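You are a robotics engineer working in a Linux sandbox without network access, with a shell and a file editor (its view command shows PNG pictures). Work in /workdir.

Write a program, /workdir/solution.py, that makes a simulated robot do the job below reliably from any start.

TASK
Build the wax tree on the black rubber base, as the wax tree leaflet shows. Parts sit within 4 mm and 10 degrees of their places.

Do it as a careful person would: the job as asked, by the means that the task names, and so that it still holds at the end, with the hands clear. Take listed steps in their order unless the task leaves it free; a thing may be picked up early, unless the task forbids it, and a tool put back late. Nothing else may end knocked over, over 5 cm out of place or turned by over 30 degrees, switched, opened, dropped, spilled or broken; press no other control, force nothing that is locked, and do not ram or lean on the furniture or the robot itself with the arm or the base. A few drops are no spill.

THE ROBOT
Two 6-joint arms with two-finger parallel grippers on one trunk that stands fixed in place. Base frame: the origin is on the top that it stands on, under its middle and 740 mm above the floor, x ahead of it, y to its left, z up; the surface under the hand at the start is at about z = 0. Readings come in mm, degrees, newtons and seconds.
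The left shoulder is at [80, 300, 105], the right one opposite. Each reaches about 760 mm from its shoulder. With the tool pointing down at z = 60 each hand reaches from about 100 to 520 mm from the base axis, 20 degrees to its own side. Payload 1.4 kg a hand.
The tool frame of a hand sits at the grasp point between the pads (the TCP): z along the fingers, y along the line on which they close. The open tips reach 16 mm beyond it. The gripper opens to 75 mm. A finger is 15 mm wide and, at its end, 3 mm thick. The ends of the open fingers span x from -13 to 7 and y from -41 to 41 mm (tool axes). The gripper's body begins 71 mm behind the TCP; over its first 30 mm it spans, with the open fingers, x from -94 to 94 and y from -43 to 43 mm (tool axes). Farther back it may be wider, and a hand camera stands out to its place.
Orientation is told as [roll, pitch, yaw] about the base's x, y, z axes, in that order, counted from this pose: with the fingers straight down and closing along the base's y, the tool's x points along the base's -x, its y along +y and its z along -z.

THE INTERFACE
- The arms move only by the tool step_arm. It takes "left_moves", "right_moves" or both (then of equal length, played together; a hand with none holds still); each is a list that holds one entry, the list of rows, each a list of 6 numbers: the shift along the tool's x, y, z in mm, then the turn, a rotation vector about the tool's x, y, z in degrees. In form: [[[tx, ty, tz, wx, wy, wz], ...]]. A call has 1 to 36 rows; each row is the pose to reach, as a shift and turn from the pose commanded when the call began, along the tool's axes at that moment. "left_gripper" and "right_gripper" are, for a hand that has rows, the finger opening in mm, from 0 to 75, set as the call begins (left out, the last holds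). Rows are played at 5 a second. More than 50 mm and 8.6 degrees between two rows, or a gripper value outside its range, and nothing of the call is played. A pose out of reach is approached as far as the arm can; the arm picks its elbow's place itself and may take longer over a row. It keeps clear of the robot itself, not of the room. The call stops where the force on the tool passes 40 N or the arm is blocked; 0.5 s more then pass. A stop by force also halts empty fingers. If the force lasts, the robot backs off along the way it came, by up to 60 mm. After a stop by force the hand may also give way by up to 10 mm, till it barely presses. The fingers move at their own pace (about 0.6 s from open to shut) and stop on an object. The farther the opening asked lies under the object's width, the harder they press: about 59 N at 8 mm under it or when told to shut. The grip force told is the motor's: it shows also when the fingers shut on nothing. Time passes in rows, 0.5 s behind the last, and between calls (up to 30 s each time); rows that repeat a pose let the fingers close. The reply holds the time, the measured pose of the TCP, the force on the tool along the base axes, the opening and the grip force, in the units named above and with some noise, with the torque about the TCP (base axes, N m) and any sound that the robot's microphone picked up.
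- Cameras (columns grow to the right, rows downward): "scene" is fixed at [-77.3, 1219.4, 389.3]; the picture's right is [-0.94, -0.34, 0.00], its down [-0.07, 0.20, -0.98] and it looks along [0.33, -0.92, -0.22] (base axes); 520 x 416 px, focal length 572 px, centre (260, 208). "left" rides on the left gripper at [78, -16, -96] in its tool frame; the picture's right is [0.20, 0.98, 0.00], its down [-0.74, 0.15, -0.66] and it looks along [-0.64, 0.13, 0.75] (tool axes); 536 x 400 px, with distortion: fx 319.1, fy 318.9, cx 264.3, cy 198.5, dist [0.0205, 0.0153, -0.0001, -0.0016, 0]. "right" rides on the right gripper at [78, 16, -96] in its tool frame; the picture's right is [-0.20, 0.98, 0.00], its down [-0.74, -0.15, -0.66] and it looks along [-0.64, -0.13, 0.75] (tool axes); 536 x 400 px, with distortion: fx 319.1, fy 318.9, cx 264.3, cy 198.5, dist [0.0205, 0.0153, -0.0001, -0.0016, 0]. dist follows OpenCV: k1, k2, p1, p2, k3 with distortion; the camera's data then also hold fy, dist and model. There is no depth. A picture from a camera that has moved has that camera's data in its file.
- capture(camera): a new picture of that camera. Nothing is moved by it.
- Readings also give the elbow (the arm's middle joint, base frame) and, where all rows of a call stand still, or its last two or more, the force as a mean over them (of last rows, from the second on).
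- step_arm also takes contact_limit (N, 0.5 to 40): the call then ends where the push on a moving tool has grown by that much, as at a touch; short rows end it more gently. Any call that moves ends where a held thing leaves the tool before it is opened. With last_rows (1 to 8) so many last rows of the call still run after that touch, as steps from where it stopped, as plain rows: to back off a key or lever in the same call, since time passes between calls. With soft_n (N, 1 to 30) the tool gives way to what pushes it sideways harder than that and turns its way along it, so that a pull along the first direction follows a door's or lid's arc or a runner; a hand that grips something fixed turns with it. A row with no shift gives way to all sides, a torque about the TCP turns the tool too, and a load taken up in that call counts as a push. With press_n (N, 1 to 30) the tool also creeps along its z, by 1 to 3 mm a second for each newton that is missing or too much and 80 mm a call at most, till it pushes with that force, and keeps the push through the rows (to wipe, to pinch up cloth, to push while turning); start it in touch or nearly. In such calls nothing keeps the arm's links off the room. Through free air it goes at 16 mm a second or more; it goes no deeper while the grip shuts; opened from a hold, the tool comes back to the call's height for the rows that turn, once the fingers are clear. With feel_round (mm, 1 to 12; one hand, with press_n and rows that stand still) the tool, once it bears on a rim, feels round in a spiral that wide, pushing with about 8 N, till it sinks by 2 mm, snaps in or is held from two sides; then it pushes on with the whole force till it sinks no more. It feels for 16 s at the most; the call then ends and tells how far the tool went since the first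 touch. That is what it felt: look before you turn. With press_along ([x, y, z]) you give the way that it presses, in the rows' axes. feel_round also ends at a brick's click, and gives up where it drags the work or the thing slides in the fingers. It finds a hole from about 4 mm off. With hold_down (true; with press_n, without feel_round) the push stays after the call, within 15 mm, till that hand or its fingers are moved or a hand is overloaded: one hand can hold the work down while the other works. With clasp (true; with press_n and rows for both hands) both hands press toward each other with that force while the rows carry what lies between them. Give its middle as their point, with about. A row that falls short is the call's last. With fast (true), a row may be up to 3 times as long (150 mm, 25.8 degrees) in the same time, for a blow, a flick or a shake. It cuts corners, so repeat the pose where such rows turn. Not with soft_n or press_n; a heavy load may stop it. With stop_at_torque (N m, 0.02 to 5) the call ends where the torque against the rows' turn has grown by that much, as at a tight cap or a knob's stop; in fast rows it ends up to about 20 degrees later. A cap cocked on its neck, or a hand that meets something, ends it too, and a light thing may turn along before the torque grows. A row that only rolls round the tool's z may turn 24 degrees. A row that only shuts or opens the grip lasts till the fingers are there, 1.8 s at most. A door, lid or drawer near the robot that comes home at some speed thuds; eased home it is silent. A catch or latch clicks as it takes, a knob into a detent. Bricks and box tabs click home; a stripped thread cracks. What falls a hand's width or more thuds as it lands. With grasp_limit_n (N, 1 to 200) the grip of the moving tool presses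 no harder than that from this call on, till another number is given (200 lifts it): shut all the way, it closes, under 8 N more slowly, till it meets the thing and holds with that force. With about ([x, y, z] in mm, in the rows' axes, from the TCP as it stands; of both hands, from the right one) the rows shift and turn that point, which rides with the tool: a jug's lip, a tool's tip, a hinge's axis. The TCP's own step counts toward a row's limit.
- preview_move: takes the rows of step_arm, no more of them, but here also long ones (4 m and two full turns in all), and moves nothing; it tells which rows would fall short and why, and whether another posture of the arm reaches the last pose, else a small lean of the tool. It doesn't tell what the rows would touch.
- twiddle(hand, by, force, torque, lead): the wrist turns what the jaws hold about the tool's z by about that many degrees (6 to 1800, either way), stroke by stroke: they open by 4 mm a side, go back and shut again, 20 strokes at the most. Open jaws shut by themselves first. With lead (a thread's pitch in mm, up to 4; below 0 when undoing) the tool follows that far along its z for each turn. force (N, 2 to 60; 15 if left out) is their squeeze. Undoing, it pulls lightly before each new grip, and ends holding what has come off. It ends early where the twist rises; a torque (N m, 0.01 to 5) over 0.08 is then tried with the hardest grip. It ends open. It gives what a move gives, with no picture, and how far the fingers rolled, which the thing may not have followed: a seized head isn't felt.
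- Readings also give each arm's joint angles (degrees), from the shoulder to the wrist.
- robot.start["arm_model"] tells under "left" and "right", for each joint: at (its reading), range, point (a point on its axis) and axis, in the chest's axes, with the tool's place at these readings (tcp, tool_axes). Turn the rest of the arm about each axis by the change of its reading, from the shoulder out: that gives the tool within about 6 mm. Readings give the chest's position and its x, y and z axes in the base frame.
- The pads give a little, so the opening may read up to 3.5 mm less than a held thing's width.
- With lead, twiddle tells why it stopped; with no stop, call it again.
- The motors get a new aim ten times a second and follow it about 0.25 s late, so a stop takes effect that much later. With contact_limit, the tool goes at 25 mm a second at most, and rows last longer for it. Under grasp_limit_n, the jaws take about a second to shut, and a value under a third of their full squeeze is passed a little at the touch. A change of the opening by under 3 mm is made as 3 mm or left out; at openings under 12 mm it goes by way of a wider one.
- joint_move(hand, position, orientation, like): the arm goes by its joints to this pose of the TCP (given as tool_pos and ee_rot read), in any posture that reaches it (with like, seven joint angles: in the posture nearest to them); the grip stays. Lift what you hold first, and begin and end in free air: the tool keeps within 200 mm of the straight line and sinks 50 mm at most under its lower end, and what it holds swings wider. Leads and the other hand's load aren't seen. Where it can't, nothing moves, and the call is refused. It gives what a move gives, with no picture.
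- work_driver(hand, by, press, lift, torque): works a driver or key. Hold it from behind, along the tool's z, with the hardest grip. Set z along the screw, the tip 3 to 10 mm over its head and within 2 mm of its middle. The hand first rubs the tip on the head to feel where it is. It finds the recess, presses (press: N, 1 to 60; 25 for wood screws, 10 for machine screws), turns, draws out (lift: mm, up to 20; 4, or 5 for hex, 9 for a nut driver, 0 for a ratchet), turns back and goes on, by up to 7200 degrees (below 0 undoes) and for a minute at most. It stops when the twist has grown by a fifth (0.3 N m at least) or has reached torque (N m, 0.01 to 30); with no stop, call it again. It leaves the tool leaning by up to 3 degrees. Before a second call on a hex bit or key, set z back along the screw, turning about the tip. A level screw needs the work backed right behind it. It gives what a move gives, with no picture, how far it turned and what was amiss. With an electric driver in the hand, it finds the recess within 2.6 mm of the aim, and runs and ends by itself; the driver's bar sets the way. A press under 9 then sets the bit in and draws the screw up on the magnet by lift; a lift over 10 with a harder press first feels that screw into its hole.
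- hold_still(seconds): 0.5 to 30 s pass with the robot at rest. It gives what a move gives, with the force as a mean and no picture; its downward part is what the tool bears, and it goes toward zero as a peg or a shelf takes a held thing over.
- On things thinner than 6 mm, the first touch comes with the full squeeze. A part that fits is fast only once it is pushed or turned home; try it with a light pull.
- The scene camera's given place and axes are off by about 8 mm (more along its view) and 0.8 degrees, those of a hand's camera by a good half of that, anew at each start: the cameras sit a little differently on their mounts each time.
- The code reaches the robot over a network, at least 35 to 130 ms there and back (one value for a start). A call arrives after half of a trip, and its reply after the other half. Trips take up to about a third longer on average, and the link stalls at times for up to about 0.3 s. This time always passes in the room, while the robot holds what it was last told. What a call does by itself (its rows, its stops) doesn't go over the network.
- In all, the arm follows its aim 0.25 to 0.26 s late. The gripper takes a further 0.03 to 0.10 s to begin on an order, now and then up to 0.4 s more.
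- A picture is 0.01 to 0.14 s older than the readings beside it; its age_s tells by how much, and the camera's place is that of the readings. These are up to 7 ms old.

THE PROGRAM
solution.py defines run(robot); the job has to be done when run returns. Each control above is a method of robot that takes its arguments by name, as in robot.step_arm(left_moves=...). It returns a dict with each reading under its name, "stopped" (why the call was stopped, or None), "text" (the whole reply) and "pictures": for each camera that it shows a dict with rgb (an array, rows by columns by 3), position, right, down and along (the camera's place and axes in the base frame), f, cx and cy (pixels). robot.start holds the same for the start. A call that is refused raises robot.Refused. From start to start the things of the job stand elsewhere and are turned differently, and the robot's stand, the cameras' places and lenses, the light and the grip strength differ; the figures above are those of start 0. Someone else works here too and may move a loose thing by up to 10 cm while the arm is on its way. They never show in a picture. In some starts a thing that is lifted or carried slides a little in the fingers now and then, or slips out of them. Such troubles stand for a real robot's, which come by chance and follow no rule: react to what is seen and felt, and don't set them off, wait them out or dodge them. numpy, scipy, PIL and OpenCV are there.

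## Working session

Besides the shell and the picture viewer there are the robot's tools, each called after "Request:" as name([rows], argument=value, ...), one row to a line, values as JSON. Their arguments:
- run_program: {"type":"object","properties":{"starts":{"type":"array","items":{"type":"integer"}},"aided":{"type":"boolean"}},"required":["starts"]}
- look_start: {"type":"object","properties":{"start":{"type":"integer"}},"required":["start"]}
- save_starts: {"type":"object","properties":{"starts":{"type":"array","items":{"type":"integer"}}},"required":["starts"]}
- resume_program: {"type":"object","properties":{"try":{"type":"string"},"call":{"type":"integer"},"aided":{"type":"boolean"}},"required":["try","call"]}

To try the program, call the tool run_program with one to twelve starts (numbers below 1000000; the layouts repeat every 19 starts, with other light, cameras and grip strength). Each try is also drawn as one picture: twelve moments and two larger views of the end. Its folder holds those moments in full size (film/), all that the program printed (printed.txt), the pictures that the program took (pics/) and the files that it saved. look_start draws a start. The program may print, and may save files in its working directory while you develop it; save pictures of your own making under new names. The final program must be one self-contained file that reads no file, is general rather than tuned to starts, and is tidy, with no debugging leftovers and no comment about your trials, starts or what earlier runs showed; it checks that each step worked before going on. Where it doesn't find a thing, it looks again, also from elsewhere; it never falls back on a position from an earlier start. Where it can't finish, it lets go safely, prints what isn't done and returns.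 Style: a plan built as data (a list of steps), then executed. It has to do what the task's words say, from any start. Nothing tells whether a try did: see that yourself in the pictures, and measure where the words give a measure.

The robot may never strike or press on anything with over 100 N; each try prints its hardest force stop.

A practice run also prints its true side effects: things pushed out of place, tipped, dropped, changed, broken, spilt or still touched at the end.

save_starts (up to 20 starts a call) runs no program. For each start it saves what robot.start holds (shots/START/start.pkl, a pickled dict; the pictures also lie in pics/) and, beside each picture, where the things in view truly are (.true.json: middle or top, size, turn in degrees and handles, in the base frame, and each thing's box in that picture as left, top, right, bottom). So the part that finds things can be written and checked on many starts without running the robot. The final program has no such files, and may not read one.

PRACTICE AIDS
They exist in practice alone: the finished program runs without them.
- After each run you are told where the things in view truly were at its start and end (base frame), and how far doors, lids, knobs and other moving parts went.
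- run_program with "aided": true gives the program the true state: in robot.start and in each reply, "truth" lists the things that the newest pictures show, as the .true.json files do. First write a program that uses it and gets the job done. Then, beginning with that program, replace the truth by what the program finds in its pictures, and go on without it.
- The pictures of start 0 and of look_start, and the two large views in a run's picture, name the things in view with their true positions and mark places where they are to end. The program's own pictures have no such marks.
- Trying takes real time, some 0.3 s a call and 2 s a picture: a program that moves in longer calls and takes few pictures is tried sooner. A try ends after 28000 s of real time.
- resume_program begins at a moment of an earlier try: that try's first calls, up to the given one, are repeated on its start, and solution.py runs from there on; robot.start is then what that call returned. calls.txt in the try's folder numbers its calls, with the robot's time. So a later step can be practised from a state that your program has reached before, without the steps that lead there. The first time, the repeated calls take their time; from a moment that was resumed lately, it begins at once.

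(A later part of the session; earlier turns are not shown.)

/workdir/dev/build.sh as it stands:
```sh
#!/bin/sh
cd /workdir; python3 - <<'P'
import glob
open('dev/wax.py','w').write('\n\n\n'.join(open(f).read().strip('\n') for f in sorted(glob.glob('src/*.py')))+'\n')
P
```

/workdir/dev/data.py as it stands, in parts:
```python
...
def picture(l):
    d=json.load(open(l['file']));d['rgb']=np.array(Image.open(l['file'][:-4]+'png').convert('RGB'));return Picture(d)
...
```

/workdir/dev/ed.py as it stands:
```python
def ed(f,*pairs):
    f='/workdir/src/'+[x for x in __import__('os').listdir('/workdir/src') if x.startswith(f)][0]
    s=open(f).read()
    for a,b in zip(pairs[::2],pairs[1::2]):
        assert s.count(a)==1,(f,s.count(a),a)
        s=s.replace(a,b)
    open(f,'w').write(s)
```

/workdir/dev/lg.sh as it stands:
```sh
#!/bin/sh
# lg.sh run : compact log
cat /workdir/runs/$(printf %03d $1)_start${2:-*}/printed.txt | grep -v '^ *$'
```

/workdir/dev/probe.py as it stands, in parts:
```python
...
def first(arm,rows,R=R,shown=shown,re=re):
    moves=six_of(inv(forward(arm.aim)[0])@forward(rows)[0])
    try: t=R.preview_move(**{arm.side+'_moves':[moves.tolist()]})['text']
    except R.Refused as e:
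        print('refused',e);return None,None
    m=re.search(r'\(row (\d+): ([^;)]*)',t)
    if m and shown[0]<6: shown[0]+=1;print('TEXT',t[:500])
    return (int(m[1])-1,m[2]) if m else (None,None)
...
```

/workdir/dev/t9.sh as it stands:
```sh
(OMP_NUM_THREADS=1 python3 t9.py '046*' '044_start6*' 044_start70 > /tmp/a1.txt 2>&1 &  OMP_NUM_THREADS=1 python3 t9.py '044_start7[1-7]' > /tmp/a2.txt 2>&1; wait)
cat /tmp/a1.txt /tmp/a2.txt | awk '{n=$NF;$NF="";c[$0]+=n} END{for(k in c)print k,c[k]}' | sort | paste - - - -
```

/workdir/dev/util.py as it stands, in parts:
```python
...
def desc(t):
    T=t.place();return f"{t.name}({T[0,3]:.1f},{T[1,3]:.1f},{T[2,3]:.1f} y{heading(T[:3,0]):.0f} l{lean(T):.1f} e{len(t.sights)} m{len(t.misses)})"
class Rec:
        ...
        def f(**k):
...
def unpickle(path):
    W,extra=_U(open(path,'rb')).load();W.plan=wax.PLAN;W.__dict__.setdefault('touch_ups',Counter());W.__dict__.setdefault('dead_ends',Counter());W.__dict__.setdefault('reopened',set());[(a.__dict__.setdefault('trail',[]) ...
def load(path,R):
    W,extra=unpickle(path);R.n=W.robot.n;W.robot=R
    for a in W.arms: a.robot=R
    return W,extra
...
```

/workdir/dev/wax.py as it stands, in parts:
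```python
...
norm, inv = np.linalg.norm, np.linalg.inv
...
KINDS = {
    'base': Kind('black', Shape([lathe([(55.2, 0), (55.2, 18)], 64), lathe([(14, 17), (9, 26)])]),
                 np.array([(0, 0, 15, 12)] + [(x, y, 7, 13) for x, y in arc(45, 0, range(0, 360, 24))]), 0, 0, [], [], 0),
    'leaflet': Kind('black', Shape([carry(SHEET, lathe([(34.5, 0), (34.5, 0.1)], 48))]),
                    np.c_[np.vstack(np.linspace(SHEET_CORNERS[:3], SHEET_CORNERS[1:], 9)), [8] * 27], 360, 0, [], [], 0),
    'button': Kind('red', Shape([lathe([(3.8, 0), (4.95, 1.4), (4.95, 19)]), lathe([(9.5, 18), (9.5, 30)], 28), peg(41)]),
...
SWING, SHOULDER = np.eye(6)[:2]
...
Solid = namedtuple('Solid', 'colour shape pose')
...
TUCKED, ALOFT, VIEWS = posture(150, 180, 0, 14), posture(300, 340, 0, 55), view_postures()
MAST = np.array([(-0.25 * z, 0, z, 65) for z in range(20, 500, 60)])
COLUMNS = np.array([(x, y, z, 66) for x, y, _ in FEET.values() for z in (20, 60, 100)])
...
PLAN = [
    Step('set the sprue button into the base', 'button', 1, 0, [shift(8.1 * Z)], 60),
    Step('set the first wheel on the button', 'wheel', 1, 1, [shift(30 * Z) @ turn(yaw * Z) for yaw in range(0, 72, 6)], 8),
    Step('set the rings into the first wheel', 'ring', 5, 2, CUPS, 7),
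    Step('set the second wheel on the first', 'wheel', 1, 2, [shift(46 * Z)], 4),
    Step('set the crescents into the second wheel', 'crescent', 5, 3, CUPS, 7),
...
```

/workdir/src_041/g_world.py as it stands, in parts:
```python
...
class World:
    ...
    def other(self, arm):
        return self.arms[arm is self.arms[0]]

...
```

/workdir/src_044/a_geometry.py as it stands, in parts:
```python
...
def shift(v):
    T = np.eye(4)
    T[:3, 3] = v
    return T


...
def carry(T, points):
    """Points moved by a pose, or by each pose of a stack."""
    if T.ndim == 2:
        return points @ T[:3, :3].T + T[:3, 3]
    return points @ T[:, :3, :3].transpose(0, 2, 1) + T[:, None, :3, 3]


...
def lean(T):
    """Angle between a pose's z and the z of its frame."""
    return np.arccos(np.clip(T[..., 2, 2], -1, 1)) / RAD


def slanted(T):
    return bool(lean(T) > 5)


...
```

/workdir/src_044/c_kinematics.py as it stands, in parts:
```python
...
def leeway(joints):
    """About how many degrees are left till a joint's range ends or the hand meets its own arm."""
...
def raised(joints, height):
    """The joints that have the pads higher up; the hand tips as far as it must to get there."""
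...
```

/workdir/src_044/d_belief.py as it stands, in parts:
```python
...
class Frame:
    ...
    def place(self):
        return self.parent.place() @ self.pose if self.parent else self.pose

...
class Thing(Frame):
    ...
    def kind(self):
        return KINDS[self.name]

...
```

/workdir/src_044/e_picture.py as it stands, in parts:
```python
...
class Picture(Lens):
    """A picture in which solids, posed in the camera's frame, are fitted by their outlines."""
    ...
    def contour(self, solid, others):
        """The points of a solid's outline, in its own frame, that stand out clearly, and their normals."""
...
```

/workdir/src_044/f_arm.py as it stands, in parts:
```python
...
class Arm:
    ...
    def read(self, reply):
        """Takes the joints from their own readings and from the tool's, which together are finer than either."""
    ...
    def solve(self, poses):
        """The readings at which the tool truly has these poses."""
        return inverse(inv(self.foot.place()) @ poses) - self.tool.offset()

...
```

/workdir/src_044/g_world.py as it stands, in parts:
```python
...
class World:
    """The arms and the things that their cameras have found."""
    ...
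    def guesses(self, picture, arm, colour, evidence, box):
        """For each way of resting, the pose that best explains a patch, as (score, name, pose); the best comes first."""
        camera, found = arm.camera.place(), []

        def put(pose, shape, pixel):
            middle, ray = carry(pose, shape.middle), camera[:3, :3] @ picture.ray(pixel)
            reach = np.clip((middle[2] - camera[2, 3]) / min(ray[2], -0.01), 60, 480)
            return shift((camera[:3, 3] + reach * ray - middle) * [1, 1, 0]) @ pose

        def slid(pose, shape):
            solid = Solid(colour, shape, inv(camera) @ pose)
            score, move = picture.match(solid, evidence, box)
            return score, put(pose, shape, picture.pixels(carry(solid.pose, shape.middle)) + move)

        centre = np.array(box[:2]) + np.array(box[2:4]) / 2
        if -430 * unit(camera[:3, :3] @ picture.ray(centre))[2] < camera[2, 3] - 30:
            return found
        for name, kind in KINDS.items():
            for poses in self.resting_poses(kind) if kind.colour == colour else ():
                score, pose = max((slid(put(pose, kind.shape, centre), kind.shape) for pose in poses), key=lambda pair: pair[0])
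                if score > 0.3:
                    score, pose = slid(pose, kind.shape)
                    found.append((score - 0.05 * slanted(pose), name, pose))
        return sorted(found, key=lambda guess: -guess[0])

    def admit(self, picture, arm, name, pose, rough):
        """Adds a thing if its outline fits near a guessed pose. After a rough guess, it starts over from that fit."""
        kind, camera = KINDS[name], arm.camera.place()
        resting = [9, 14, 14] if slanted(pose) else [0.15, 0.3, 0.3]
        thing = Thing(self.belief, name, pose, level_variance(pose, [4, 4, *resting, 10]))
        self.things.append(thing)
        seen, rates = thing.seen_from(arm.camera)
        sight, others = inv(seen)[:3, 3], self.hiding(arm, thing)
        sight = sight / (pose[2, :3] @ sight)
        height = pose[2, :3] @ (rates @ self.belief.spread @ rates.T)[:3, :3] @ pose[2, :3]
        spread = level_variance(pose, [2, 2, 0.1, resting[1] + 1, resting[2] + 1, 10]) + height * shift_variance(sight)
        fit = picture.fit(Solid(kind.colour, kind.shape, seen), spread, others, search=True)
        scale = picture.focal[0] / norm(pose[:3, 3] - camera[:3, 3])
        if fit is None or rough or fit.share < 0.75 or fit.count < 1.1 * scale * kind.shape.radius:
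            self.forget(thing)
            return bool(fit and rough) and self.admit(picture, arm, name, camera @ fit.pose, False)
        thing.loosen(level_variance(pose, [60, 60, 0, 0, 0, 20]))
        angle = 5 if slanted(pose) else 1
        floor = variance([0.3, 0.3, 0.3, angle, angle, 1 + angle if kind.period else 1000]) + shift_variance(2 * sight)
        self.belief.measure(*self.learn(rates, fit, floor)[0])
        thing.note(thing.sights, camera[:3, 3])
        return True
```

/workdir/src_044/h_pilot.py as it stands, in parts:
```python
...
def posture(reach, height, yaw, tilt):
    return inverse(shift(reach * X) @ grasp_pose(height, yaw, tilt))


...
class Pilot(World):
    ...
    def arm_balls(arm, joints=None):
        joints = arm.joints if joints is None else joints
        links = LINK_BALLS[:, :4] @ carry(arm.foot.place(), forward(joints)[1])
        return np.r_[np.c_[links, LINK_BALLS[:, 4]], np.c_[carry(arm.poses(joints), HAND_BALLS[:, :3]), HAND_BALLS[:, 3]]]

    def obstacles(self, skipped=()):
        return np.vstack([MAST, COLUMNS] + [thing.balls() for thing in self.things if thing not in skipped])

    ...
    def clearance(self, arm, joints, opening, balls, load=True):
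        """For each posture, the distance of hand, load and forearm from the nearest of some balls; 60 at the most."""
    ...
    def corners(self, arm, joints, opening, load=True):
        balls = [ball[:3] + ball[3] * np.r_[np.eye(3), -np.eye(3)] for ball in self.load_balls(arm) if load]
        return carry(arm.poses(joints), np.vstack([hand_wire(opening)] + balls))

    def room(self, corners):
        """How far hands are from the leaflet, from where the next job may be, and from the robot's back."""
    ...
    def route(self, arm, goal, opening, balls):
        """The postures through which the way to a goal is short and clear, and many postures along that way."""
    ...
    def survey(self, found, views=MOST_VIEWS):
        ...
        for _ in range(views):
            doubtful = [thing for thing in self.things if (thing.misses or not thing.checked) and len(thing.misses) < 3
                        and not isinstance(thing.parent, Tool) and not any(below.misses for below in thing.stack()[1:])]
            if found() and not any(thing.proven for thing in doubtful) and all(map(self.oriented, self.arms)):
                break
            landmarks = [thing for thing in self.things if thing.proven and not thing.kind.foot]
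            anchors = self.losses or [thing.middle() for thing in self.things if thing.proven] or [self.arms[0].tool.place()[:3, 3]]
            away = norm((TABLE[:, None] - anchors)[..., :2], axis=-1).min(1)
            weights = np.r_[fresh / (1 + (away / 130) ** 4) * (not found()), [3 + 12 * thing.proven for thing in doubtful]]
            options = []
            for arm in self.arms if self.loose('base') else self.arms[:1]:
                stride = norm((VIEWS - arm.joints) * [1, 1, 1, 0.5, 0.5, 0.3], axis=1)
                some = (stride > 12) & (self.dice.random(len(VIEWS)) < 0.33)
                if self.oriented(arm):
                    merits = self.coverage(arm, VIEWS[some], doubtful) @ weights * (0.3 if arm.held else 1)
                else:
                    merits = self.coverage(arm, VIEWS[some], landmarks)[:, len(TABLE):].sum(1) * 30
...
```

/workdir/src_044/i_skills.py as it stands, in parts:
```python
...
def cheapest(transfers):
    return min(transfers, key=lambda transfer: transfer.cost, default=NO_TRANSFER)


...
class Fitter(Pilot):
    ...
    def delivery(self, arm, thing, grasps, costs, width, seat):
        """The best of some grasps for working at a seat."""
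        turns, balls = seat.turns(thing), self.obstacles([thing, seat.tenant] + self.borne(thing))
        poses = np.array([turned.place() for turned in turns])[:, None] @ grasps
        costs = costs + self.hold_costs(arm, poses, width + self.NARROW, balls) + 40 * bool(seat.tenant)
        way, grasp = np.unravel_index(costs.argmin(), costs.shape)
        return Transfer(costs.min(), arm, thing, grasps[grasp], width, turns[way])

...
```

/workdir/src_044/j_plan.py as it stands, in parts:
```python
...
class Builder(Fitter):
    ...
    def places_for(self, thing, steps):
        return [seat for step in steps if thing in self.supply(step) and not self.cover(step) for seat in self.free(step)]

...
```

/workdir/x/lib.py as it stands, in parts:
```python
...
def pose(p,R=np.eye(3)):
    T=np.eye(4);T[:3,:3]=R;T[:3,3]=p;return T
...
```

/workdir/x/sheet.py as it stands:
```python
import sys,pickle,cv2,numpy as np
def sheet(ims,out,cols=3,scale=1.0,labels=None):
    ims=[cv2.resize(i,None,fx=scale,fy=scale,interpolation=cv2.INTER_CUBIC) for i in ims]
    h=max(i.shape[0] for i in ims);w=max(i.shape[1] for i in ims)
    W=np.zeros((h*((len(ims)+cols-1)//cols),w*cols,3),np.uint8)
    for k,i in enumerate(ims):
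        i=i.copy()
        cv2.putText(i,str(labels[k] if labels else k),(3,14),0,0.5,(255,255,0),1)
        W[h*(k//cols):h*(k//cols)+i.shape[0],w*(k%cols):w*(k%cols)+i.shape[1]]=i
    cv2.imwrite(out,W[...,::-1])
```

```bash
cd /workdir/dev; cat > t10.py <<'E'
from util import *
oa=World.admit;of=Picture.fit;og=World.guesses
last=[None]
def fit(s,*a,**k): last[0]=of(s,*a,**k);return last[0]
def admit(s,p,arm,name,pose,rough):
    if name in('drop','ring','crescent') and not slanted(pose) and not rough:
        cam=arm.camera.place();r=oa(s,p,arm,name,pose,rough);f=last[0];v=cam[:3,3]-pose[:3,3]
        sc=p.focal[0]/norm(v);full=len(p.contour(Solid(KINDS[name].colour,KINDS[name].shape,inv(cam)@pose),[])[0])
        if not r: print('  up',name,'far %.0f el %.2f'%(norm(v),v[2]/norm(v)),f and 'share %.2f count %d need %.0f full %d'%(f.share,f.count,1.1*sc*KINDS[name].shape.radius,full))
        return r
    r=oa(s,p,arm,name,pose,rough)
    if rough and r: t=s.things[-1];print('  lying',desc(t),'low %.0f'%carry(t.pose,t.kind.shape.points)[:,2].min(),'share %.2f'%last[0].share,G[0])
    return r
G=[0]
def guesses(s,*a):
    r=og(s,*a);G[0]=[(round(a,2),round(lean(c))) for a,b,c in r];return r
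Picture.fit=fit;World.admit=admit;World.guesses=guesses
exec(open('t9.py').read())
E
OMP_NUM_THREADS=1 python3 t10.py '046*' '044_start6[278]' | head -150
```

```text
  up drop far 268 el 0.96 share 1.00 count 18 need 25 full 18
  up drop far 334 el 0.77 share 0.94 count 16 need 20 full 27
  lying crescent(281.4,141.5,8.9 y112 l74.0 e1 m0) low 4 share 0.82 [(0.64, 71), (0.54, 0), (0.39, 90)]
  lying crescent(178.5,137.9,-1.3 y87 l73.3 e1 m0) low -5 share 0.87 [(0.66, 71), (0.51, 0), (0.35, 90)]
  lying crescent(231.0,129.4,12.3 y106 l73.8 e1 m0) low 8 share 1.00 [(0.6, 71), (0.5, 0), (0.33, 90)]
  lying ring(287.3,62.3,32.7 y85 l67.0 e1 m0) low 31 share 0.92 [(0.84, 71), (0.72, 0), (0.28, 90)]
  lying ring(197.2,48.1,32.6 y106 l66.7 e1 m0) low 31 share 0.77 [(0.77, 71), (0.64, 0), (0.26, 90)]
  lying ring(244.9,55.6,32.6 y103 l67.2 e1 m0) low 31 share 0.78 [(0.65, 71), (0.54, 0)]
  lying crescent(139.8,104.1,13.7 y95 l63.9 e1 m0) low 12 share 0.95 [(0.76, 71), (0.65, 0), (0.36, 90)]
  lying drop(220.3,397.0,20.6 y89 l58.9 e1 m0) low 19 share 0.92 [(0.79, 71), (0.76, 0), (0.45, 90)]
  up drop far 305 el 0.74 share 0.93 count 15 need 22 full 32
  up drop far 244 el 0.82 share 0.96 count 26 need 27 full 36
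  up drop far 243 el 0.83 share 0.96 count 27 need 27 full 37
  up drop far 235 el 0.86 share 1.00 count 26 need 28 full 34
  lying drop(312.7,390.1,17.3 y88 l53.3 e1 m0) low 16 share 0.97 [(0.79, 0), (0.77, 71), (0.42, 90)]
  up drop far 235 el 0.86 share 1.00 count 25 need 28 full 34
  up drop far 288 el 0.88 share 1.00 count 20 need 23 full 27
  up drop far 279 el 0.90 share 1.00 count 21 need 24 full 28
  up drop far 350 el 0.72 share 0.80 count 15 need 19 full 27
  up drop far 244 el 0.83 share 0.96 count 27 need 27 full 36
  lying drop(198.1,412.1,-2.3 y88 l62.3 e1 m0) low -4 share 0.88 [(0.73, 0), (0.66, 71), (0.49, 90)]
  up drop far 235 el 0.86 share 1.00 count 25 need 28 full 34
  lying drop(313.6,394.6,10.6 y91 l52.9 e1 m0) low 9 share 0.96 [(0.78, 0), (0.76, 71), (0.41, 90)]
  lying drop(258.8,398.9,9.1 y91 l51.2 e1 m0) low 8 share 0.93 [(0.75, 71), (0.75, 0), (0.37, 90)]
  lying button(211.8,563.8,22.5 y161 l89.5 e1 m0) low 13 share 0.92 [(0.86, 90), (0.83, 0)]
  up drop far 237 el 0.96 share 1.00 count 27 need 28 full 33
  up drop far 276 el 0.82 share 0.93 count 14 need 24 full 20
  up crescent far 281 el 0.79 share 1.00 count 15 need 23 full 14
  lying crescent(337.7,151.5,-1.5 y100 l66.8 e1 m0) low -3 share 1.00 [(0.73, 0), (0.53, 71), (0.48, 90)]
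  up drop far 432 el 0.52 share 0.83 count 12 need 15 full 20
  up crescent far 381 el 0.68 share 0.34 count 35 need 17 full 44
  up ring far 302 el 0.75 share 1.00 count 23 need 23 full 23
  up crescent far 352 el 0.51 share 0.59 count 29 need 19 full 40
  lying crescent(407.3,-204.2,48.8 y111 l46.0 e1 m0) low 48 share 0.80 [(0.78, 0), (0.7, 71), (0.32, 90)]
  lying crescent(184.7,117.1,11.6 y101 l69.5 e1 m0) low 9 share 0.97 [(0.84, 71), (0.69, 0), (0.37, 90)]
  lying crescent(134.1,108.7,8.7 y92 l64.6 e1 m0) low 7 share 0.83 [(0.66, 71), (0.63, 0), (0.36, 90)]
  up ring far 201 el 0.85 share 1.00 count 14 need 35 full 20
  up crescent far 274 el 0.80 share 0.32 count 38 need 24 full 47
  up crescent far 256 el 0.85 share 0.47 count 32 need 26 full 38
  up crescent far 283 el 0.60 share 1.00 count 18 need 23 full 28
  lying ring(150.4,42.4,31.2 y102 l69.1 e1 m0) low 29 share 0.81 [(0.7, 71), (0.57, 0)]
  lying ring(242.9,23.2,29.1 y-79 l68.0 e1 m0) low 27 share 0.85 [(0.76, 71), (0.72, 0), (0.27, 90)]
  lying ring(199.5,19.8,31.3 y-72 l65.7 e1 m0) low 30 share 0.84 [(0.84, 71), (0.77, 0), (0.29, 90)]
  lying ring(157.2,12.0,28.3 y-81 l63.5 e1 m0) low 27 share 0.82 [(0.71, 71), (0.7, 0), (0.27, 90)]
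  up crescent far 259 el 0.79 share 1.00 count 17 need 25 full 31
  up crescent far 218 el 0.94 share 0.88 count 26 need 30 full 30
  lying crescent(238.9,99.8,-4.9 y136 l70.8 e1 m0) low -8 share 0.79 [(0.75, 0), (0.58, 71), (0.33, 90)]
  up crescent far 362 el 0.57 share 0.41 count 27 need 18 full 37
  up crescent far 210 el 0.98 share 1.00 count 19 need 31 full 25
  lying crescent(193.0,71.1,10.7 y-78 l46.0 e1 m0) low 10 share 0.78 [(0.77, 0), (0.52, 71)]
  lying drop(314.9,395.5,23.1 y97 l72.4 e1 m0) low 21 share 0.85 [(0.81, 71), (0.69, 0), (0.52, 90)]
  lying drop(360.6,402.0,14.9 y60 l63.3 e1 m0) low 13 share 0.83 [(0.83, 71), (0.69, 0), (0.56, 90)]
  up drop far 269 el 0.85 share 1.00 count 23 need 25 full 32
  lying crescent(194.7,51.8,11.6 y-78 l67.4 e1 m0) low 10 share 0.95 [(0.85, 71), (0.8, 0), (0.37, 90)]
  up ring far 332 el 0.69 share 0.46 count 39 need 21 full 54
  up drop far 432 el 0.52 share 0.90 count 10 need 15 full 14
  lying drop(355.2,418.5,7.1 y82 l65.6 e1 m0) low 6 share 0.84 [(0.75, 71), (0.61, 0), (0.45, 90)]
  lying drop(402.9,373.4,26.5 y79 l59.4 e1 m0) low 25 share 0.95 [(0.86, 71), (0.65, 0), (0.51, 90)]
  up drop far 301 el 0.83 share 0.95 count 21 need 22 full 27
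  up drop far 296 el 0.85 share 1.00 count 20 need 23 full 27
  lying drop(317.5,402.1,3.4 y94 l63.3 e1 m0) low 2 share 0.75 [(0.75, 0), (0.74, 71), (0.39, 90)]
  up drop far 295 el 0.85 share 0.95 count 20 need 23 full 25
  up drop far 320 el 0.79 share 0.94 count 16 need 21 full 29
  up drop far 434 el 0.52 share 1.00 count 13 need 15 full 16
  up ring far 286 el 0.79 share 1.00 count 12 need 25 full 26
  up drop far 245 el 0.94 share 1.00 count 24 need 27 full 28
  up drop far 256 el 0.89 share 1.00 count 25 need 26 full 34
  up drop far 231 el 0.95 None
  up drop far 249 el 0.88 None
  up drop far 273 el 0.81 None
  up drop far 303 el 0.73 None
  up drop far 337 el 0.65 None
  up drop far 246 el 0.83 share 1.00 count 26 need 27 full 34
  up drop far 242 el 0.84 share 0.96 count 27 need 28 full 35
  up drop far 240 el 0.85 share 0.92 count 26 need 28 full 32
  lying drop(280.5,95.4,3.0 y-93 l54.0 e1 m0) low 2 share 0.83 [(0.83, 0), (0.79, 71), (0.44, 90)]
  up drop far 272 el 0.75 share 1.00 count 21 need 25 full 36
  up drop far 280 el 0.90 share 1.00 count 23 need 24 full 32
  up crescent far 431 el 0.49 None
  up drop far 267 el 0.83 share 1.00 count 19 need 25 full 27
  up drop far 288 el 0.77 share 1.00 count 20 need 23 full 28
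  up drop far 252 el 0.88 share 1.00 count 11 need 26 full 13
  up drop far 296 el 0.84 None
  up drop far 322 el 0.77 None
  up drop far 352 el 0.71 None
  up drop far 385 el 0.65 None
  up drop far 421 el 0.59 None
  up crescent far 437 el 0.57 None
  up crescent far 345 el 0.65 None
  up crescent far 337 el 0.66 None
  up ring far 382 el 0.58 None
  up ring far 374 el 0.60 None
  lying ring(310.9,-242.5,32.8 y86 l99.8 e1 m0) low 22 share 0.87 [(0.61, 90), (0.57, 0), (0.48, 71)]
  up crescent far 319 el 0.73 share 0.90 count 10 need 21 full 18
  up drop far 346 el 0.60 share 0.94 count 16 need 19 full 25
  up drop far 276 el 0.84 share 0.96 count 23 need 24 full 33
  up drop far 309 el 0.74 share 0.95 count 19 need 22 full 26
  lying crescent(310.1,-241.7,-8.0 y-94 l70.0 e1 m0) low -11 share 0.76 [(0.84, 71), (0.66, 0), (0.34, 90)]
  lying crescent(257.4,-221.7,4.5 y-74 l72.2 e1 m0) low 1 share 0.80 [(0.75, 71), (0.62, 0), (0.34, 90)]
  lying ring(309.4,-260.2,15.2 y-88 l70.0 e1 m0) low 13 share 0.87 [(0.81, 71), (0.6, 0), (0.46, 90)]
  lying ring(259.8,-272.2,11.3 y-105 l70.7 e1 m0) low 9 share 0.81 [(0.85, 71), (0.61, 0), (0.48, 90)]
  up drop far 354 el 0.59 share 0.94 count 16 need 19 full 23
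  up ring far 310 el 0.67 share 1.00 count 13 need 23 full 16
  up drop far 345 el 0.66 share 0.92 count 13 need 19 full 19
  lying crescent(264.3,-208.3,7.6 y-95 l68.8 e1 m0) low 6 share 0.76 [(0.8, 71), (0.72, 0), (0.36, 90)]
  up ring far 402 el 0.57 share 1.00 count 15 need 17 full 22
  lying ring(260.9,-204.1,22.5 y89 l85.8 e1 m0) low 13 share 0.77 [(0.65, 0), (0.58, 71), (0.35, 90)]
  lying ring(357.6,-232.7,26.3 y-66 l69.4 e1 m0) low 24 share 0.77 [(0.82, 71), (0.79, 0), (0.54, 90)]
  lying ring(399.3,-222.5,30.4 y-67 l68.8 e1 m0) low 29 share 0.75 [(0.84, 71), (0.79, 0), (0.63, 90)]
  up crescent far 278 el 0.86 share 0.39 count 36 need 24 full 48
  lying crescent(321.2,-177.5,23.5 y113 l82.0 e1 m0) low 21 share 0.83 [(0.67, 90), (0.65, 0), (0.46, 71)]
  lying drop(457.4,132.9,19.5 y-118 l85.2 e1 m0) low 18 share 0.78 [(0.87, 90), (0.81, 0), (0.72, 71)]
  lying crescent(248.6,-146.0,8.7 y91 l55.6 e1 m0) low 7 share 0.99 [(0.74, 71), (0.71, 0), (0.34, 90)]
  lying crescent(314.9,-167.4,28.7 y82 l85.5 e1 m0) low 26 share 0.82 [(0.72, 90), (0.71, 0), (0.42, 71)]
  lying crescent(360.9,-168.5,24.8 y85 l79.8 e1 m0) low 23 share 0.85 [(0.7, 90), (0.64, 0), (0.38, 71)]
  lying ring(271.8,-211.4,30.5 y67 l89.9 e1 m0) low 24 share 0.87 [(0.6, 90), (0.6, 0), (0.5, 71)]
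  up crescent far 294 el 0.81 share 0.50 count 40 need 22 full 44
  lying crescent(270.2,-179.0,27.6 y110 l83.9 e1 m0) low 24 share 0.80 [(0.71, 90), (0.7, 0), (0.42, 71)]
  lying crescent(316.0,-178.1,23.3 y110 l75.7 e1 m0) low 22 share 0.78 [(0.68, 90), (0.66, 0), (0.41, 71)]
  lying crescent(377.8,-172.2,14.7 y104 l82.4 e1 m0) low 13 share 0.78 [(0.69, 90), (0.61, 0), (0.41, 71)]
  lying ring(223.3,-225.1,33.9 y97 l95.7 e1 m0) low 25 share 0.88 [(0.65, 90), (0.63, 0), (0.45, 71)]
  up crescent far 310 el 0.75 share 0.35 count 37 need 21 full 46
  up crescent far 308 el 0.75 share 0.55 count 22 need 21 full 21
  up crescent far 288 el 0.80 share 0.58 count 26 need 23 full 27
  up drop far 334 el 0.66 share 0.94 count 16 need 20 full 28
  up drop far 307 el 0.64 None
  up drop far 281 el 0.70 None
  lying crescent(313.8,-216.1,27.2 y-77 l70.0 e1 m0) low 25 share 0.83 [(0.75, 71), (0.65, 0), (0.41, 90)]
  lying crescent(239.1,-290.5,3.0 y-55 l69.8 e1 m0) low 0 share 0.83 [(0.77, 71), (0.66, 0), (0.43, 90)]
  lying ring(380.4,-255.0,24.7 y-52 l70.3 e1 m0) low 22 share 0.78 [(0.87, 71), (0.74, 0), (0.48, 90)]
  lying ring(207.5,-336.1,21.6 y-87 l72.5 e1 m0) low 18 share 0.88 [(0.93, 71), (0.66, 0), (0.54, 90)]
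  lying ring(308.3,-319.4,7.2 y-67 l67.2 e1 m0) low 6 share 0.82 [(0.73, 71), (0.57, 0), (0.41, 90)]
  up drop far 287 el 0.87 share 1.00 count 15 need 23 full 14
  up drop far 310 el 0.81 share 1.00 count 7 need 22 full 11
  lying crescent(371.5,-233.1,5.9 y-72 l71.2 e1 m0) low 3 share 0.90 [(0.8, 71), (0.67, 0), (0.33, 90)]
  lying ring(388.7,-269.5,17.3 y-61 l70.7 e1 m0) low 15 share 0.85 [(0.71, 71), (0.6, 0), (0.39, 90)]
  lying ring(249.8,-311.5,25.0 y-91 l71.9 e1 m0) low 22 share 0.81 [(0.89, 71), (0.75, 0), (0.63, 90)]
  lying ring(207.3,-315.4,30.2 y-94 l70.4 e1 m0) low 28 share 0.79 [(0.76, 71), (0.67, 0), (0.55, 90)]
base flat missed 1
base flat ok 7
button flat missed 2
button flat ok 6
button steep ok 2
crescent flat missed 10
crescent flat ok 66
crescent steep missed 1
crescent steep ok 6
drop flat missed 28
drop flat ok 28
drop steep missed 3
```

```bash
cd /workdir/dev; cat > e46.py <<'E'
from ed import ed
ed('g_',
"""        scale = picture.focal[0] / norm(pose[:3, 3] - camera[:3, 3])
        if fit is None or rough or fit.share < 0.75 or fit.count < 1.1 * scale * kind.shape.radius:
""",
"""        size = picture.focal[0] * kind.shape.radius / norm(pose[:3, 3] - camera[:3, 3])
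        sure = fit and fit.share > 0.9 and not slanted(pose)  # an upright pattern shows little outline from above
        if fit is None or rough or fit.share < 0.75 or fit.count < (max(0.6 * size, 14) if sure else 1.1 * size):
""",
"""        return sorted(found, key=lambda guess: -guess[0])
""",
"""        return sorted(found, key=lambda guess: 0.2 * slanted(guess[2]) * (not self.losses) - guess[0])
""",
'''as (score, name, pose); the best comes first."""''',
'''as (score, name, pose). The likeliest comes first;
        as long as nothing has been lost, things are likely to stand."""''')
ed('h_',"fresh / (1 + (away / 130) ** 4) * (not found())","fresh * (0.02 + 1 / (1 + (away / 130) ** 4)) * (not found())")
E
python3 e46.py; cd ..; sh dev/build.sh; cd dev; sh t9.sh
```

```text
base flat missed  1	base flat ok  27	button flat missed  1	button flat ok  31
button steep ok  2	crescent flat missed  2	crescent flat ok  136	crescent steep missed  1
crescent steep ok  12	drop flat missed  13	drop flat ok  224	drop steep missed  1
drop steep ok  10	false crescent  7	false crescent near  1	false drop  2
false drop near  12	false ring  1	false ring near  5	leaflet flat ok  34
ring flat missed  11	ring flat ok  126	ring steep ok  13	star flat ok  37
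star steep ok  2	wheel flat ok  88	wheel steep ok  6	
```

```bash
cd /workdir; cat dev/part.sh; sh dev/part.sh 44 72 690 760 170 | grep -v -E 'error|nudge' | head -70
```

```text
#!/bin/sh
# part.sh run start from to [width]
/workdir/dev/lg.sh $1 $2 | awk -v a=$3 -v b=$4 '/^[0-9]+ t/{n=$1} /^CHECKPOINT/{n=$2} n>=a&&n<=b' | cut -c1-${5:-170}
690 t742.4 look r wh0.96/201/0 wh0.96/85/0 cr0.99/109/3 cr1.00/70/17 ri1.00/102/1 cr0.92/63/1 ri0.98/52/3 ri0.90/52/1 cr0.99/74/1 ri0.98/41/1 le1.00/42/0
      in seat [-0.34  0.06 -0.18 -0.36 -0.02  0.17] sd [0.56 0.16 0.29] on [351.65 -61.37  83.5    0.05   0.11 -28.47]
691 t742.4 look l wh0.99/86/1 ba1.00/67/0 wh0.87/68/1 cr1.00/37/5 ri0.98/65/1 cr0.90/21/4 ri1.00/35/3 cr0.79/52/8 ri0.93/30/7 cr1.00/24/2 ri0.86/14/2
      in seat [-0.39  0.05 -0.14 -0.4  -0.06  0.11] sd [0.52 0.16 0.27] on [351.62 -61.34  83.54   0.08   0.17 -28.41]
      glide right [ 38.   7.  88.  60. -14.  25.] err [ 0.02  0.   -0.31  0.38 -0.01 -0.05] [351. -92. 170.] F [1.1 0.8 1. ]
693 t745.2 look r wh0.97/128/1 cr1.00/54/1 cr1.00/43/5 cr1.00/53/0 cr0.99/71/1 cr0.97/35/1 ri0.95/19/1 ri0.96/27/1 ri0.90/30/2 le1.00/62/0
      in seat [-0.23 -0.01 -0.16 -0.41 -0.09  0.22] sd [0.43 0.14 0.29] on [351.86 -61.21  83.52  -0.02   0.05 -28.45]
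694 t745.2 look l wh0.99/86/2 ba1.00/67/1 wh0.85/69/1 cr0.97/37/3 ri1.00/66/1 cr0.95/21/4 ri0.94/36/2 cr0.80/51/7 ri0.82/33/9 cr1.00/25/2 cr0.88/16/2 ri0.73/15/2
      in seat [-0.05 -0.03 -0.3  -0.45 -0.11  0.2 ] sd [0.34 0.14 0.22] on [351.63 -61.28  83.61   0.02   0.09 -28.4 ]
CHECKPOINT 694
TREE bu -0/0 | wh -3/0 | ri +1/0 +1/0 -3/0 -1/0 -3/0 | wh -1/0 | cr -0/0 +0/0 +1/0 -1/0 +2/1
CHECKPOINT 694
TREE bu -0/0 | wh -3/0 | ri +1/0 +1/0 -3/0 -1/0 -3/0 | wh -1/0 | cr -0/0 +0/0 +1/0 -1/0 +2/1
choose cost 17  0.1 s
PICK 694 right wheel(161.5,239.9,0.0 y17 l0.1 e3 m0) width 19 tilt 40
      glide left [ 30. -28. 110.  84.   0.   0.] err [-0.26 -0.06  0.12 -0.33  0.   -0.21] [179. 373. 187.] F [-0.6  0.2 -0.2]
      glide right [56.  9. 72. 54.  5. -4.] err [ 0.14  0.44 -0.6  -0.75  0.04  0.16] [285.  68. 257.] F [ 0.3 -0.9  0.3]
      glide right [ 54.  42.  56.  47.  23. -34.] err [ 0.19 -0.29  0.62 -0.71 -0.24  0.25] [340. 167. 105.] F [ 1.6  0.1 -0.1]
      glide right [ 74.  42.  56.  47.  23. -34.] err [ 0.03  0.12 -0.4   0.37 -0.06  0.33] [163. 235. 103.] F [1.3 1.5 1.9]
699 t760.9 look r wh1.00/83/1
      glide right [ 74.  41.  64.  39.  24. -34.] err [ 0.1   0.49 -0.23 -0.    0.    0.1 ] [163. 235.  69.] F [ 0.6  2.4 -0.8]
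701 t762.6 look r wh1.00/239/2
      glide right [ 74.  42.  70.  33.  24. -34.] err [ 0.2  -0.07  0.67 -0.46 -0.01  0.08] [162. 233.  41.] F [ 0.5  0.7 -0.5]
703 t764.3 look r wh0.96/259/1
705 t766.0 look r wh0.96/263/1
707 t767.8 look r wh0.95/268/1
      grip (0,) 17.7 31.5
709 t769.9 look r wh*0.97/233/0
      glide right [ 74.  41.  59.  44.  23. -32.] err [-0.    0.32  0.7   0.05  0.01 -0.03] [162. 232.  88.] F [-1.8 -3.7 -0.6]
711 t772.4 look r wh*0.95/235/0
in hand [ 0.61 -0.39  0.34 -0.85 -0.15 -1.23]
      glide left [ 60. -28. 110.  84.   0.   0.] err [-0.7   0.32 -0.24  0.2   0.12  0.1 ] [127. 423. 187.] F [-0.2  1.1  1.2]
Trying again: the right arm has no free way.
714 t776.3 look l 
      grip (0,) 17.7 31.4
717 t778.5 look r wh*0.95/233/0
CHECKPOINT 717
TREE bu -0/0 | wh -3/0 | ri +1/0 +1/0 -3/0 -1/0 -3/0 | wh -1/0 | cr -0/0 +0/0 +1/0 -1/0 +2/1
      glide left [ 60. -28. 110.  84.   0.   0.] err [-0.2  -0.28 -0.21  0.15  0.09  0.1 ] [126. 423. 188.] F [0.  0.2 0. ]
Trying again: the right arm has no free way.
720 t781.4 look l 
      grip (0,) 17.7 31.5
723 t783.4 look r wh*0.95/229/0 0.81/26/2 NEW ['crescent(-18.8,253.4,31.2 y-139 l100.4 e1 m0)']
CHECKPOINT 723
TREE bu -0/0 | wh -3/0 | ri +1/0 +1/0 -3/0 -1/0 -3/0 | wh -1/0 | cr -0/0 +0/0 +1/0 -1/0 +2/1
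      glide left [ 60. -28. 110.  84.   0.   0.] err [ 0.02 -0.3  -0.22  0.17  0.11  0.11] [125. 423. 188.] F [ 0.1 -0.4  0.5]
Trying again: the right arm has no free way.
726 t786.2 look l 
      grip (0,) 17.7 31.3
729 t788.2 look r wh*0.94/229/0
CHECKPOINT 729
TREE bu -0/0 | wh -3/0 | ri +1/0 +1/0 -3/0 -1/0 -3/0 | wh -1/0 | cr -0/0 +0/0 +1/0 -1/0 +2/1
      glide left [ 30. -28. 110.  84.   0.   0.] err [ 0.18 -0.16  0.08  0.57 -0.11 -0.41] [175. 371. 187.] F [-0.3 -0.2 -0.2]
      glide right [56. 10. 71. 53.  5. -4.] err [ 0.12  0.82 -0.76  1.25 -0.2   0.11] [284.  67. 253.] F [1.7 2.4 1.3]
      glide right [ 50. -19. 131.  69.  40. -95.] err [-0.18 -0.09 -0.06  0.42  0.04 -0.39] [ 116. -118.   88.] F [ 0.6 -0.2  0.5]
733 t800.5 look r wh*0.85/230/2 dr1.00/26/2
      glide right [ 50. -16. 139.  58.  40. -95.] err [-0.06 -0.06  0.02  0.57 -0.1   0.06] [ 114. -121.   43.] F [-0.1  0.4 -0.6]
      grip (np.float64(21.0),) 20.8 0.0
      grip (np.float64(29.7),) 29.8 0.1
      glide right [ 50. -19. 128.  72.  40. -95.] err [-0.13 -0.14 -0.24 -0.04  0.02 -0.3 ] [ 115. -119.   99.] F [1.2 0.6 0.9]
738 t807.6 look r wh0.96/93/1 dr1.00/26/1
CHECKPOINT 738
TREE bu -0/0 | wh -3/0 | ri +1/0 +1/0 -3/0 -1/0 -3/0 | wh -1/0 | cr -0/0 +0/0 +1/0 -1/0 +2/1
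choose cost 6  0.1 s
PICK 738 right wheel(109.4,-115.9,-0.5 y47 l0.4 e6 m0) width 19 tilt 25
      glide right [ 65. -25. 127.  65.  22. -65.] err [-0.08 -0.04 -0.25  0.    0.23 -0.26] [ 111. -118.  108.] F [-0.4  0.6  0.2]
740 t810.0 look r wh0.97/124/1 dr1.00/23/1 dr1.00/23/1
      glide right [ 65. -24. 134.  58.  22. -65.] err [ 0.08  0.08  0.15  0.1   0.04 -0.05] [ 111. -120.   72.] F [-0.6 -1.2 -0.8]
742 t811.9 look r wh0.96/236/1 dr1.00/26/1 dr1.00/18/2
      glide right [ 65. -23. 140.  50.  22. -65.] err [ 0.18  0.02  0.26  0.22 -0.08  0.17] [ 111. -122.   43.] F [0.6 0.  0.3]
```

View /workdir/runs/045_start81/film.png

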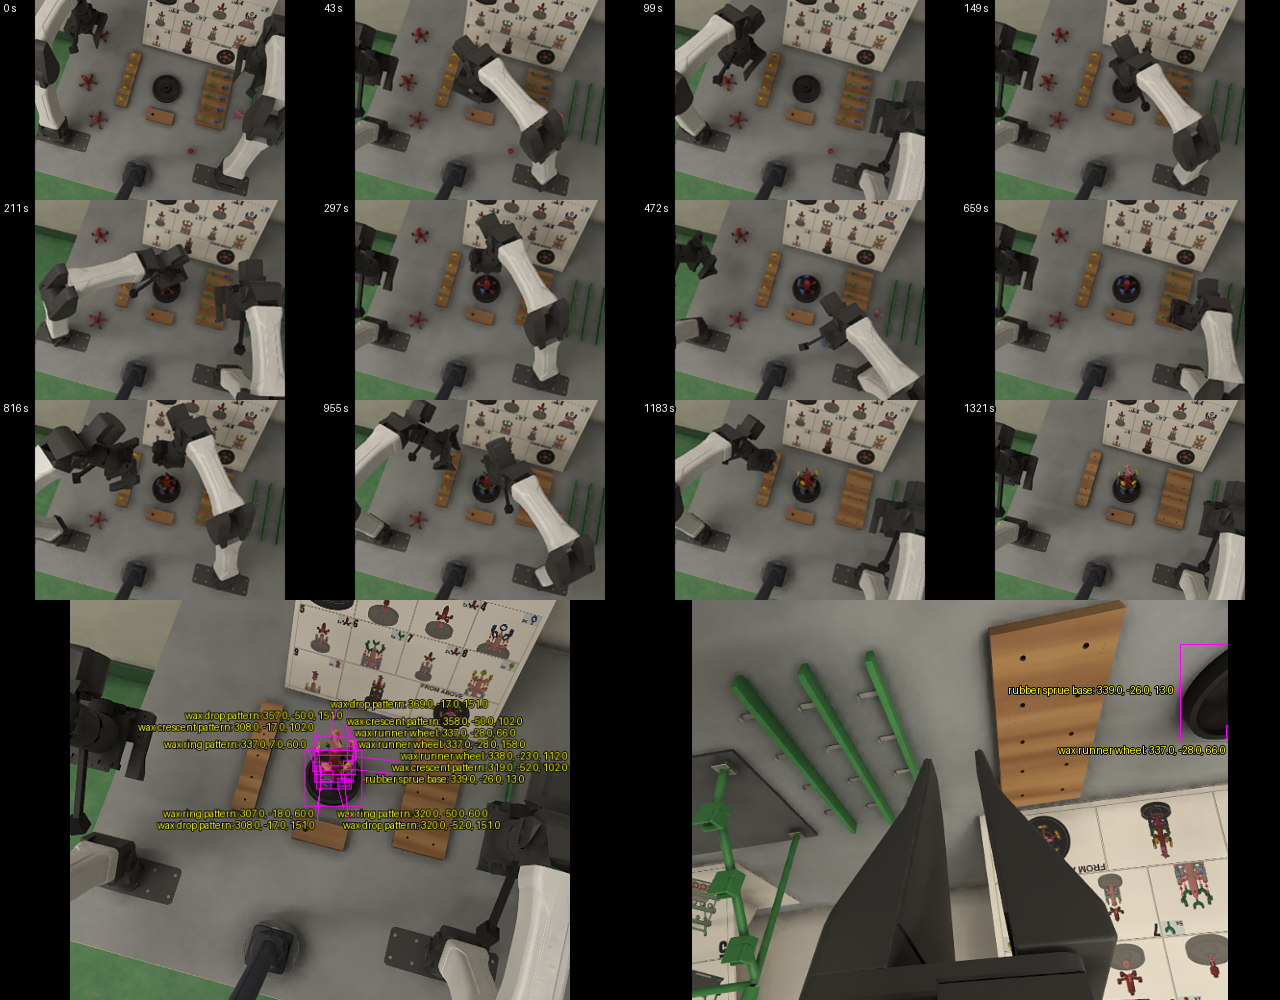

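```bash
cd /workdir/dev; cat > t11.py <<'E'
from util import *
W,_=unpickle('/workdir/runs/044_start72/ck_717.pkl')
arm=W.arms[1];thing=arm.held
tr=cheapest(W.delivery(arm,thing,inv(thing.pose)[None],0,arm.opening,s) for s in W.places_for(thing,PLAN))
goal=raised(arm.solve(tr.seat.place()@shift(10*Z)@inv(thing.pose)),45)
print(tr.cost,arm.joints,goal)
ob=W.obstacles(W.load(arm));mb=W.arm_balls(arm.mate)
def m(way,balls):
    c=W.corners(arm,way,arm.opening);return np.c_[W.clearance(arm,way,arm.opening,balls),c[...,2].min(1)-24,W.room(c),4*leeway(way)]
print(m(np.array([arm.joints,goal]),ob));print(m(np.array([arm.joints,goal]),mb))
for k in range(3):
  for name,b in ('things',ob),('all',np.r_[ob,mb]):
    try:
        s,w=W.route(arm,goal,arm.opening,b);print(name,np.array(s).round(),m(w,ob).min(0),m(w,mb).min(0))
    except Trouble as e: print(name,e)
for sw in 0,30,60,90: print(sw,W.clearance(arm,arm.joints[None],arm.opening,W.arm_balls(arm.mate,TUCKED+sw*SWING)))
for h in 10,20,40,100: print(h,raised(arm.joints,h),m(raised(arm.joints,h)[None],ob),m(raised(arm.joints,h)[None],mb)[0,0])
print('mast',W.clearance(arm,arm.joints[None],arm.opening,MAST),W.clearance(arm,arm.joints[None],arm.opening,COLUMNS))
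E
OMP_NUM_THREADS=1 python3 t11.py
```

```text
3.9656230072082965 [ 74.02  41.36  59.92  44.14  22.9  -32.31] [ 32.15   2.37  83.6   58.04  21.09 -30.04]
[[ 19.49  23.35 221.03 139.68]
 [ 41.65 160.94 195.93 119.84]]
[[ -0.15  23.35 221.03 139.68]
 [ 60.   160.94 195.93 119.84]]
things [[ 32.   2.  84.  58.  21. -30.]] [ 19.49  23.35 193.5  119.84] [ -9.49  23.35 193.5  119.84]
all the right arm has no free way
things [[ 32.   2.  84.  58.  21. -30.]] [ 19.49  23.35 193.5  119.84] [ -9.49  23.35 193.5  119.84]
all the right arm has no free way
things [[ 32.   2.  84.  58.  21. -30.]] [ 19.49  23.35 193.5  119.84] [ -9.49  23.35 193.5  119.84]
all the right arm has no free way
0 [-42.21]
30 [-9.81]
60 [0.51]
90 [-7.46]
10 [ 74.02  41.55  57.31  46.56  22.9  -32.31] [[ 19.54  33.35 220.94 129.23]] -6.402996063232422
20 [ 74.02  41.9   54.43  49.08  22.9  -32.31] [[ 20.14  43.37 220.85 117.73]] -12.654247283935547
40 [ 74.02  43.17  47.64  54.61  22.9  -32.31] [[ 19.02  63.43 220.69  90.54]] -16.109298706054688
100 [ 74.02  44.81  32.17  64.44  22.9  -32.31] [[ 31.17 122.37 217.91  28.69]] -3.8752975463867188
mast [60.] [19.49]
```

```bash
cd /workdir/dev; cat >> t11.py <<'E'
print(ALOFT,TUCKED)
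way=np.vstack([W.route(arm,goal,arm.opening,ob)[1],raised(goal,-50)])
for P in TUCKED,ALOFT,posture(300,200,0,20):
    print(P,[W.clearance(arm,way,arm.opening,W.arm_balls(arm.mate,P+sw*SWING)).min().round() for sw in (0,30,60,90)])
E
OMP_NUM_THREADS=1 python3 t11.py | tail -4
```

```text
[  0.   -19.99  82.88  62.12   0.     0.  ] [  0.   -27.73 109.72  84.01   0.     0.  ]
[  0.   -27.73 109.72  84.01   0.     0.  ] [np.float64(-46.0), np.float64(-10.0), np.float64(-9.0), np.float64(-14.0)]
[  0.   -19.99  82.88  62.12   0.     0.  ] [np.float64(-2.0), np.float64(-1.0), np.float64(-10.0), np.float64(-12.0)]
[ 0.   -0.89 86.17 74.72  0.    0.  ] [np.float64(-13.0), np.float64(21.0), np.float64(27.0), np.float64(31.0)]
```

```bash
cd /workdir/dev; cat > e47.py <<'E'
from ed import ed
ed('h_',
"MAST = np.array(",
"PARKED = np.vstack([TUCKED + np.outer([0, 30, 60, 90], SWING), posture(300, 200, 0, 20) + 80 * SWING])  # for the left arm\nMAST = np.array(",
"""            return self.clearance(arm, way, width, self.arm_balls(other, joints)).min()
""",
"""            return min(self.clearance(arm, way, width, self.arm_balls(other, joints)).min(), 50)
""",
"max(TUCKED + np.outer([0, 30, 60, 90], SWING) * np.sign(other.stand[1, 3]), key=gap))",
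"max(PARKED * np.where(SWING, np.sign(other.stand[1, 3]), 1), key=gap))")
E
python3 e47.py; cd ..; sh dev/build.sh; cat dev/drops.py; cat dev/devsol.py; cmp solution.py dev/devsol.py
```

```text
import random
def with_drops(R,picks,seed):
    """lets the part go in mid-carry at the given fresh picks"""
    rnd=random.Random(seed);opk=Fitter.pick;og=Arm.glide;seen=[];due=[]
    def pick(s,arm,t,g,w):
        fresh=not t.parent and not fallen(t.pose)
        n=sum(len(s.sitting(st)) for st in PLAN)
        opk(s,arm,t,g,w)
        if fresh and n in picks and n not in seen:
            seen.append(n);due[:]=[arm]
    def glide(a,g,*b,**k):
        if due and a is due[0] and a.held:
            due.clear();og(a,a.joints+rnd.uniform(.2,.8)*(g-a.joints),*b,**k)
            print('   !! DROP',R.n,a.held.name,a.held.place()[:3,3]);a.grip(a.opening+12);raise Trouble('dropped on purpose')
        og(a,g,*b,**k)
    Fitter.pick=pick;Arm.glide=glide
import sys; sys.path.insert(0,'/workdir/dev')
from util import *
import traceback
def go(W,first,last=8):
    for count in range(first,last+1):
        if not W.do(W.plan[:count]): break
    W.persist(W.withdraw,4)
    print('Not done',[s.title for s in W.plan if not W.holds(s)])
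def run(robot):
    R=Rec(robot);instrument(R)
    try:
        if robot.start['time_s']>0: exec(open('/workdir/dev/resume.py').read(),dict(globals(),R=R))
        else: exec(open('/workdir/dev/fresh.py').read(),dict(globals(),R=R))
    except Exception: traceback.print_exc(file=sys.stdout)
    print('\n'*60+' '*3000)
```

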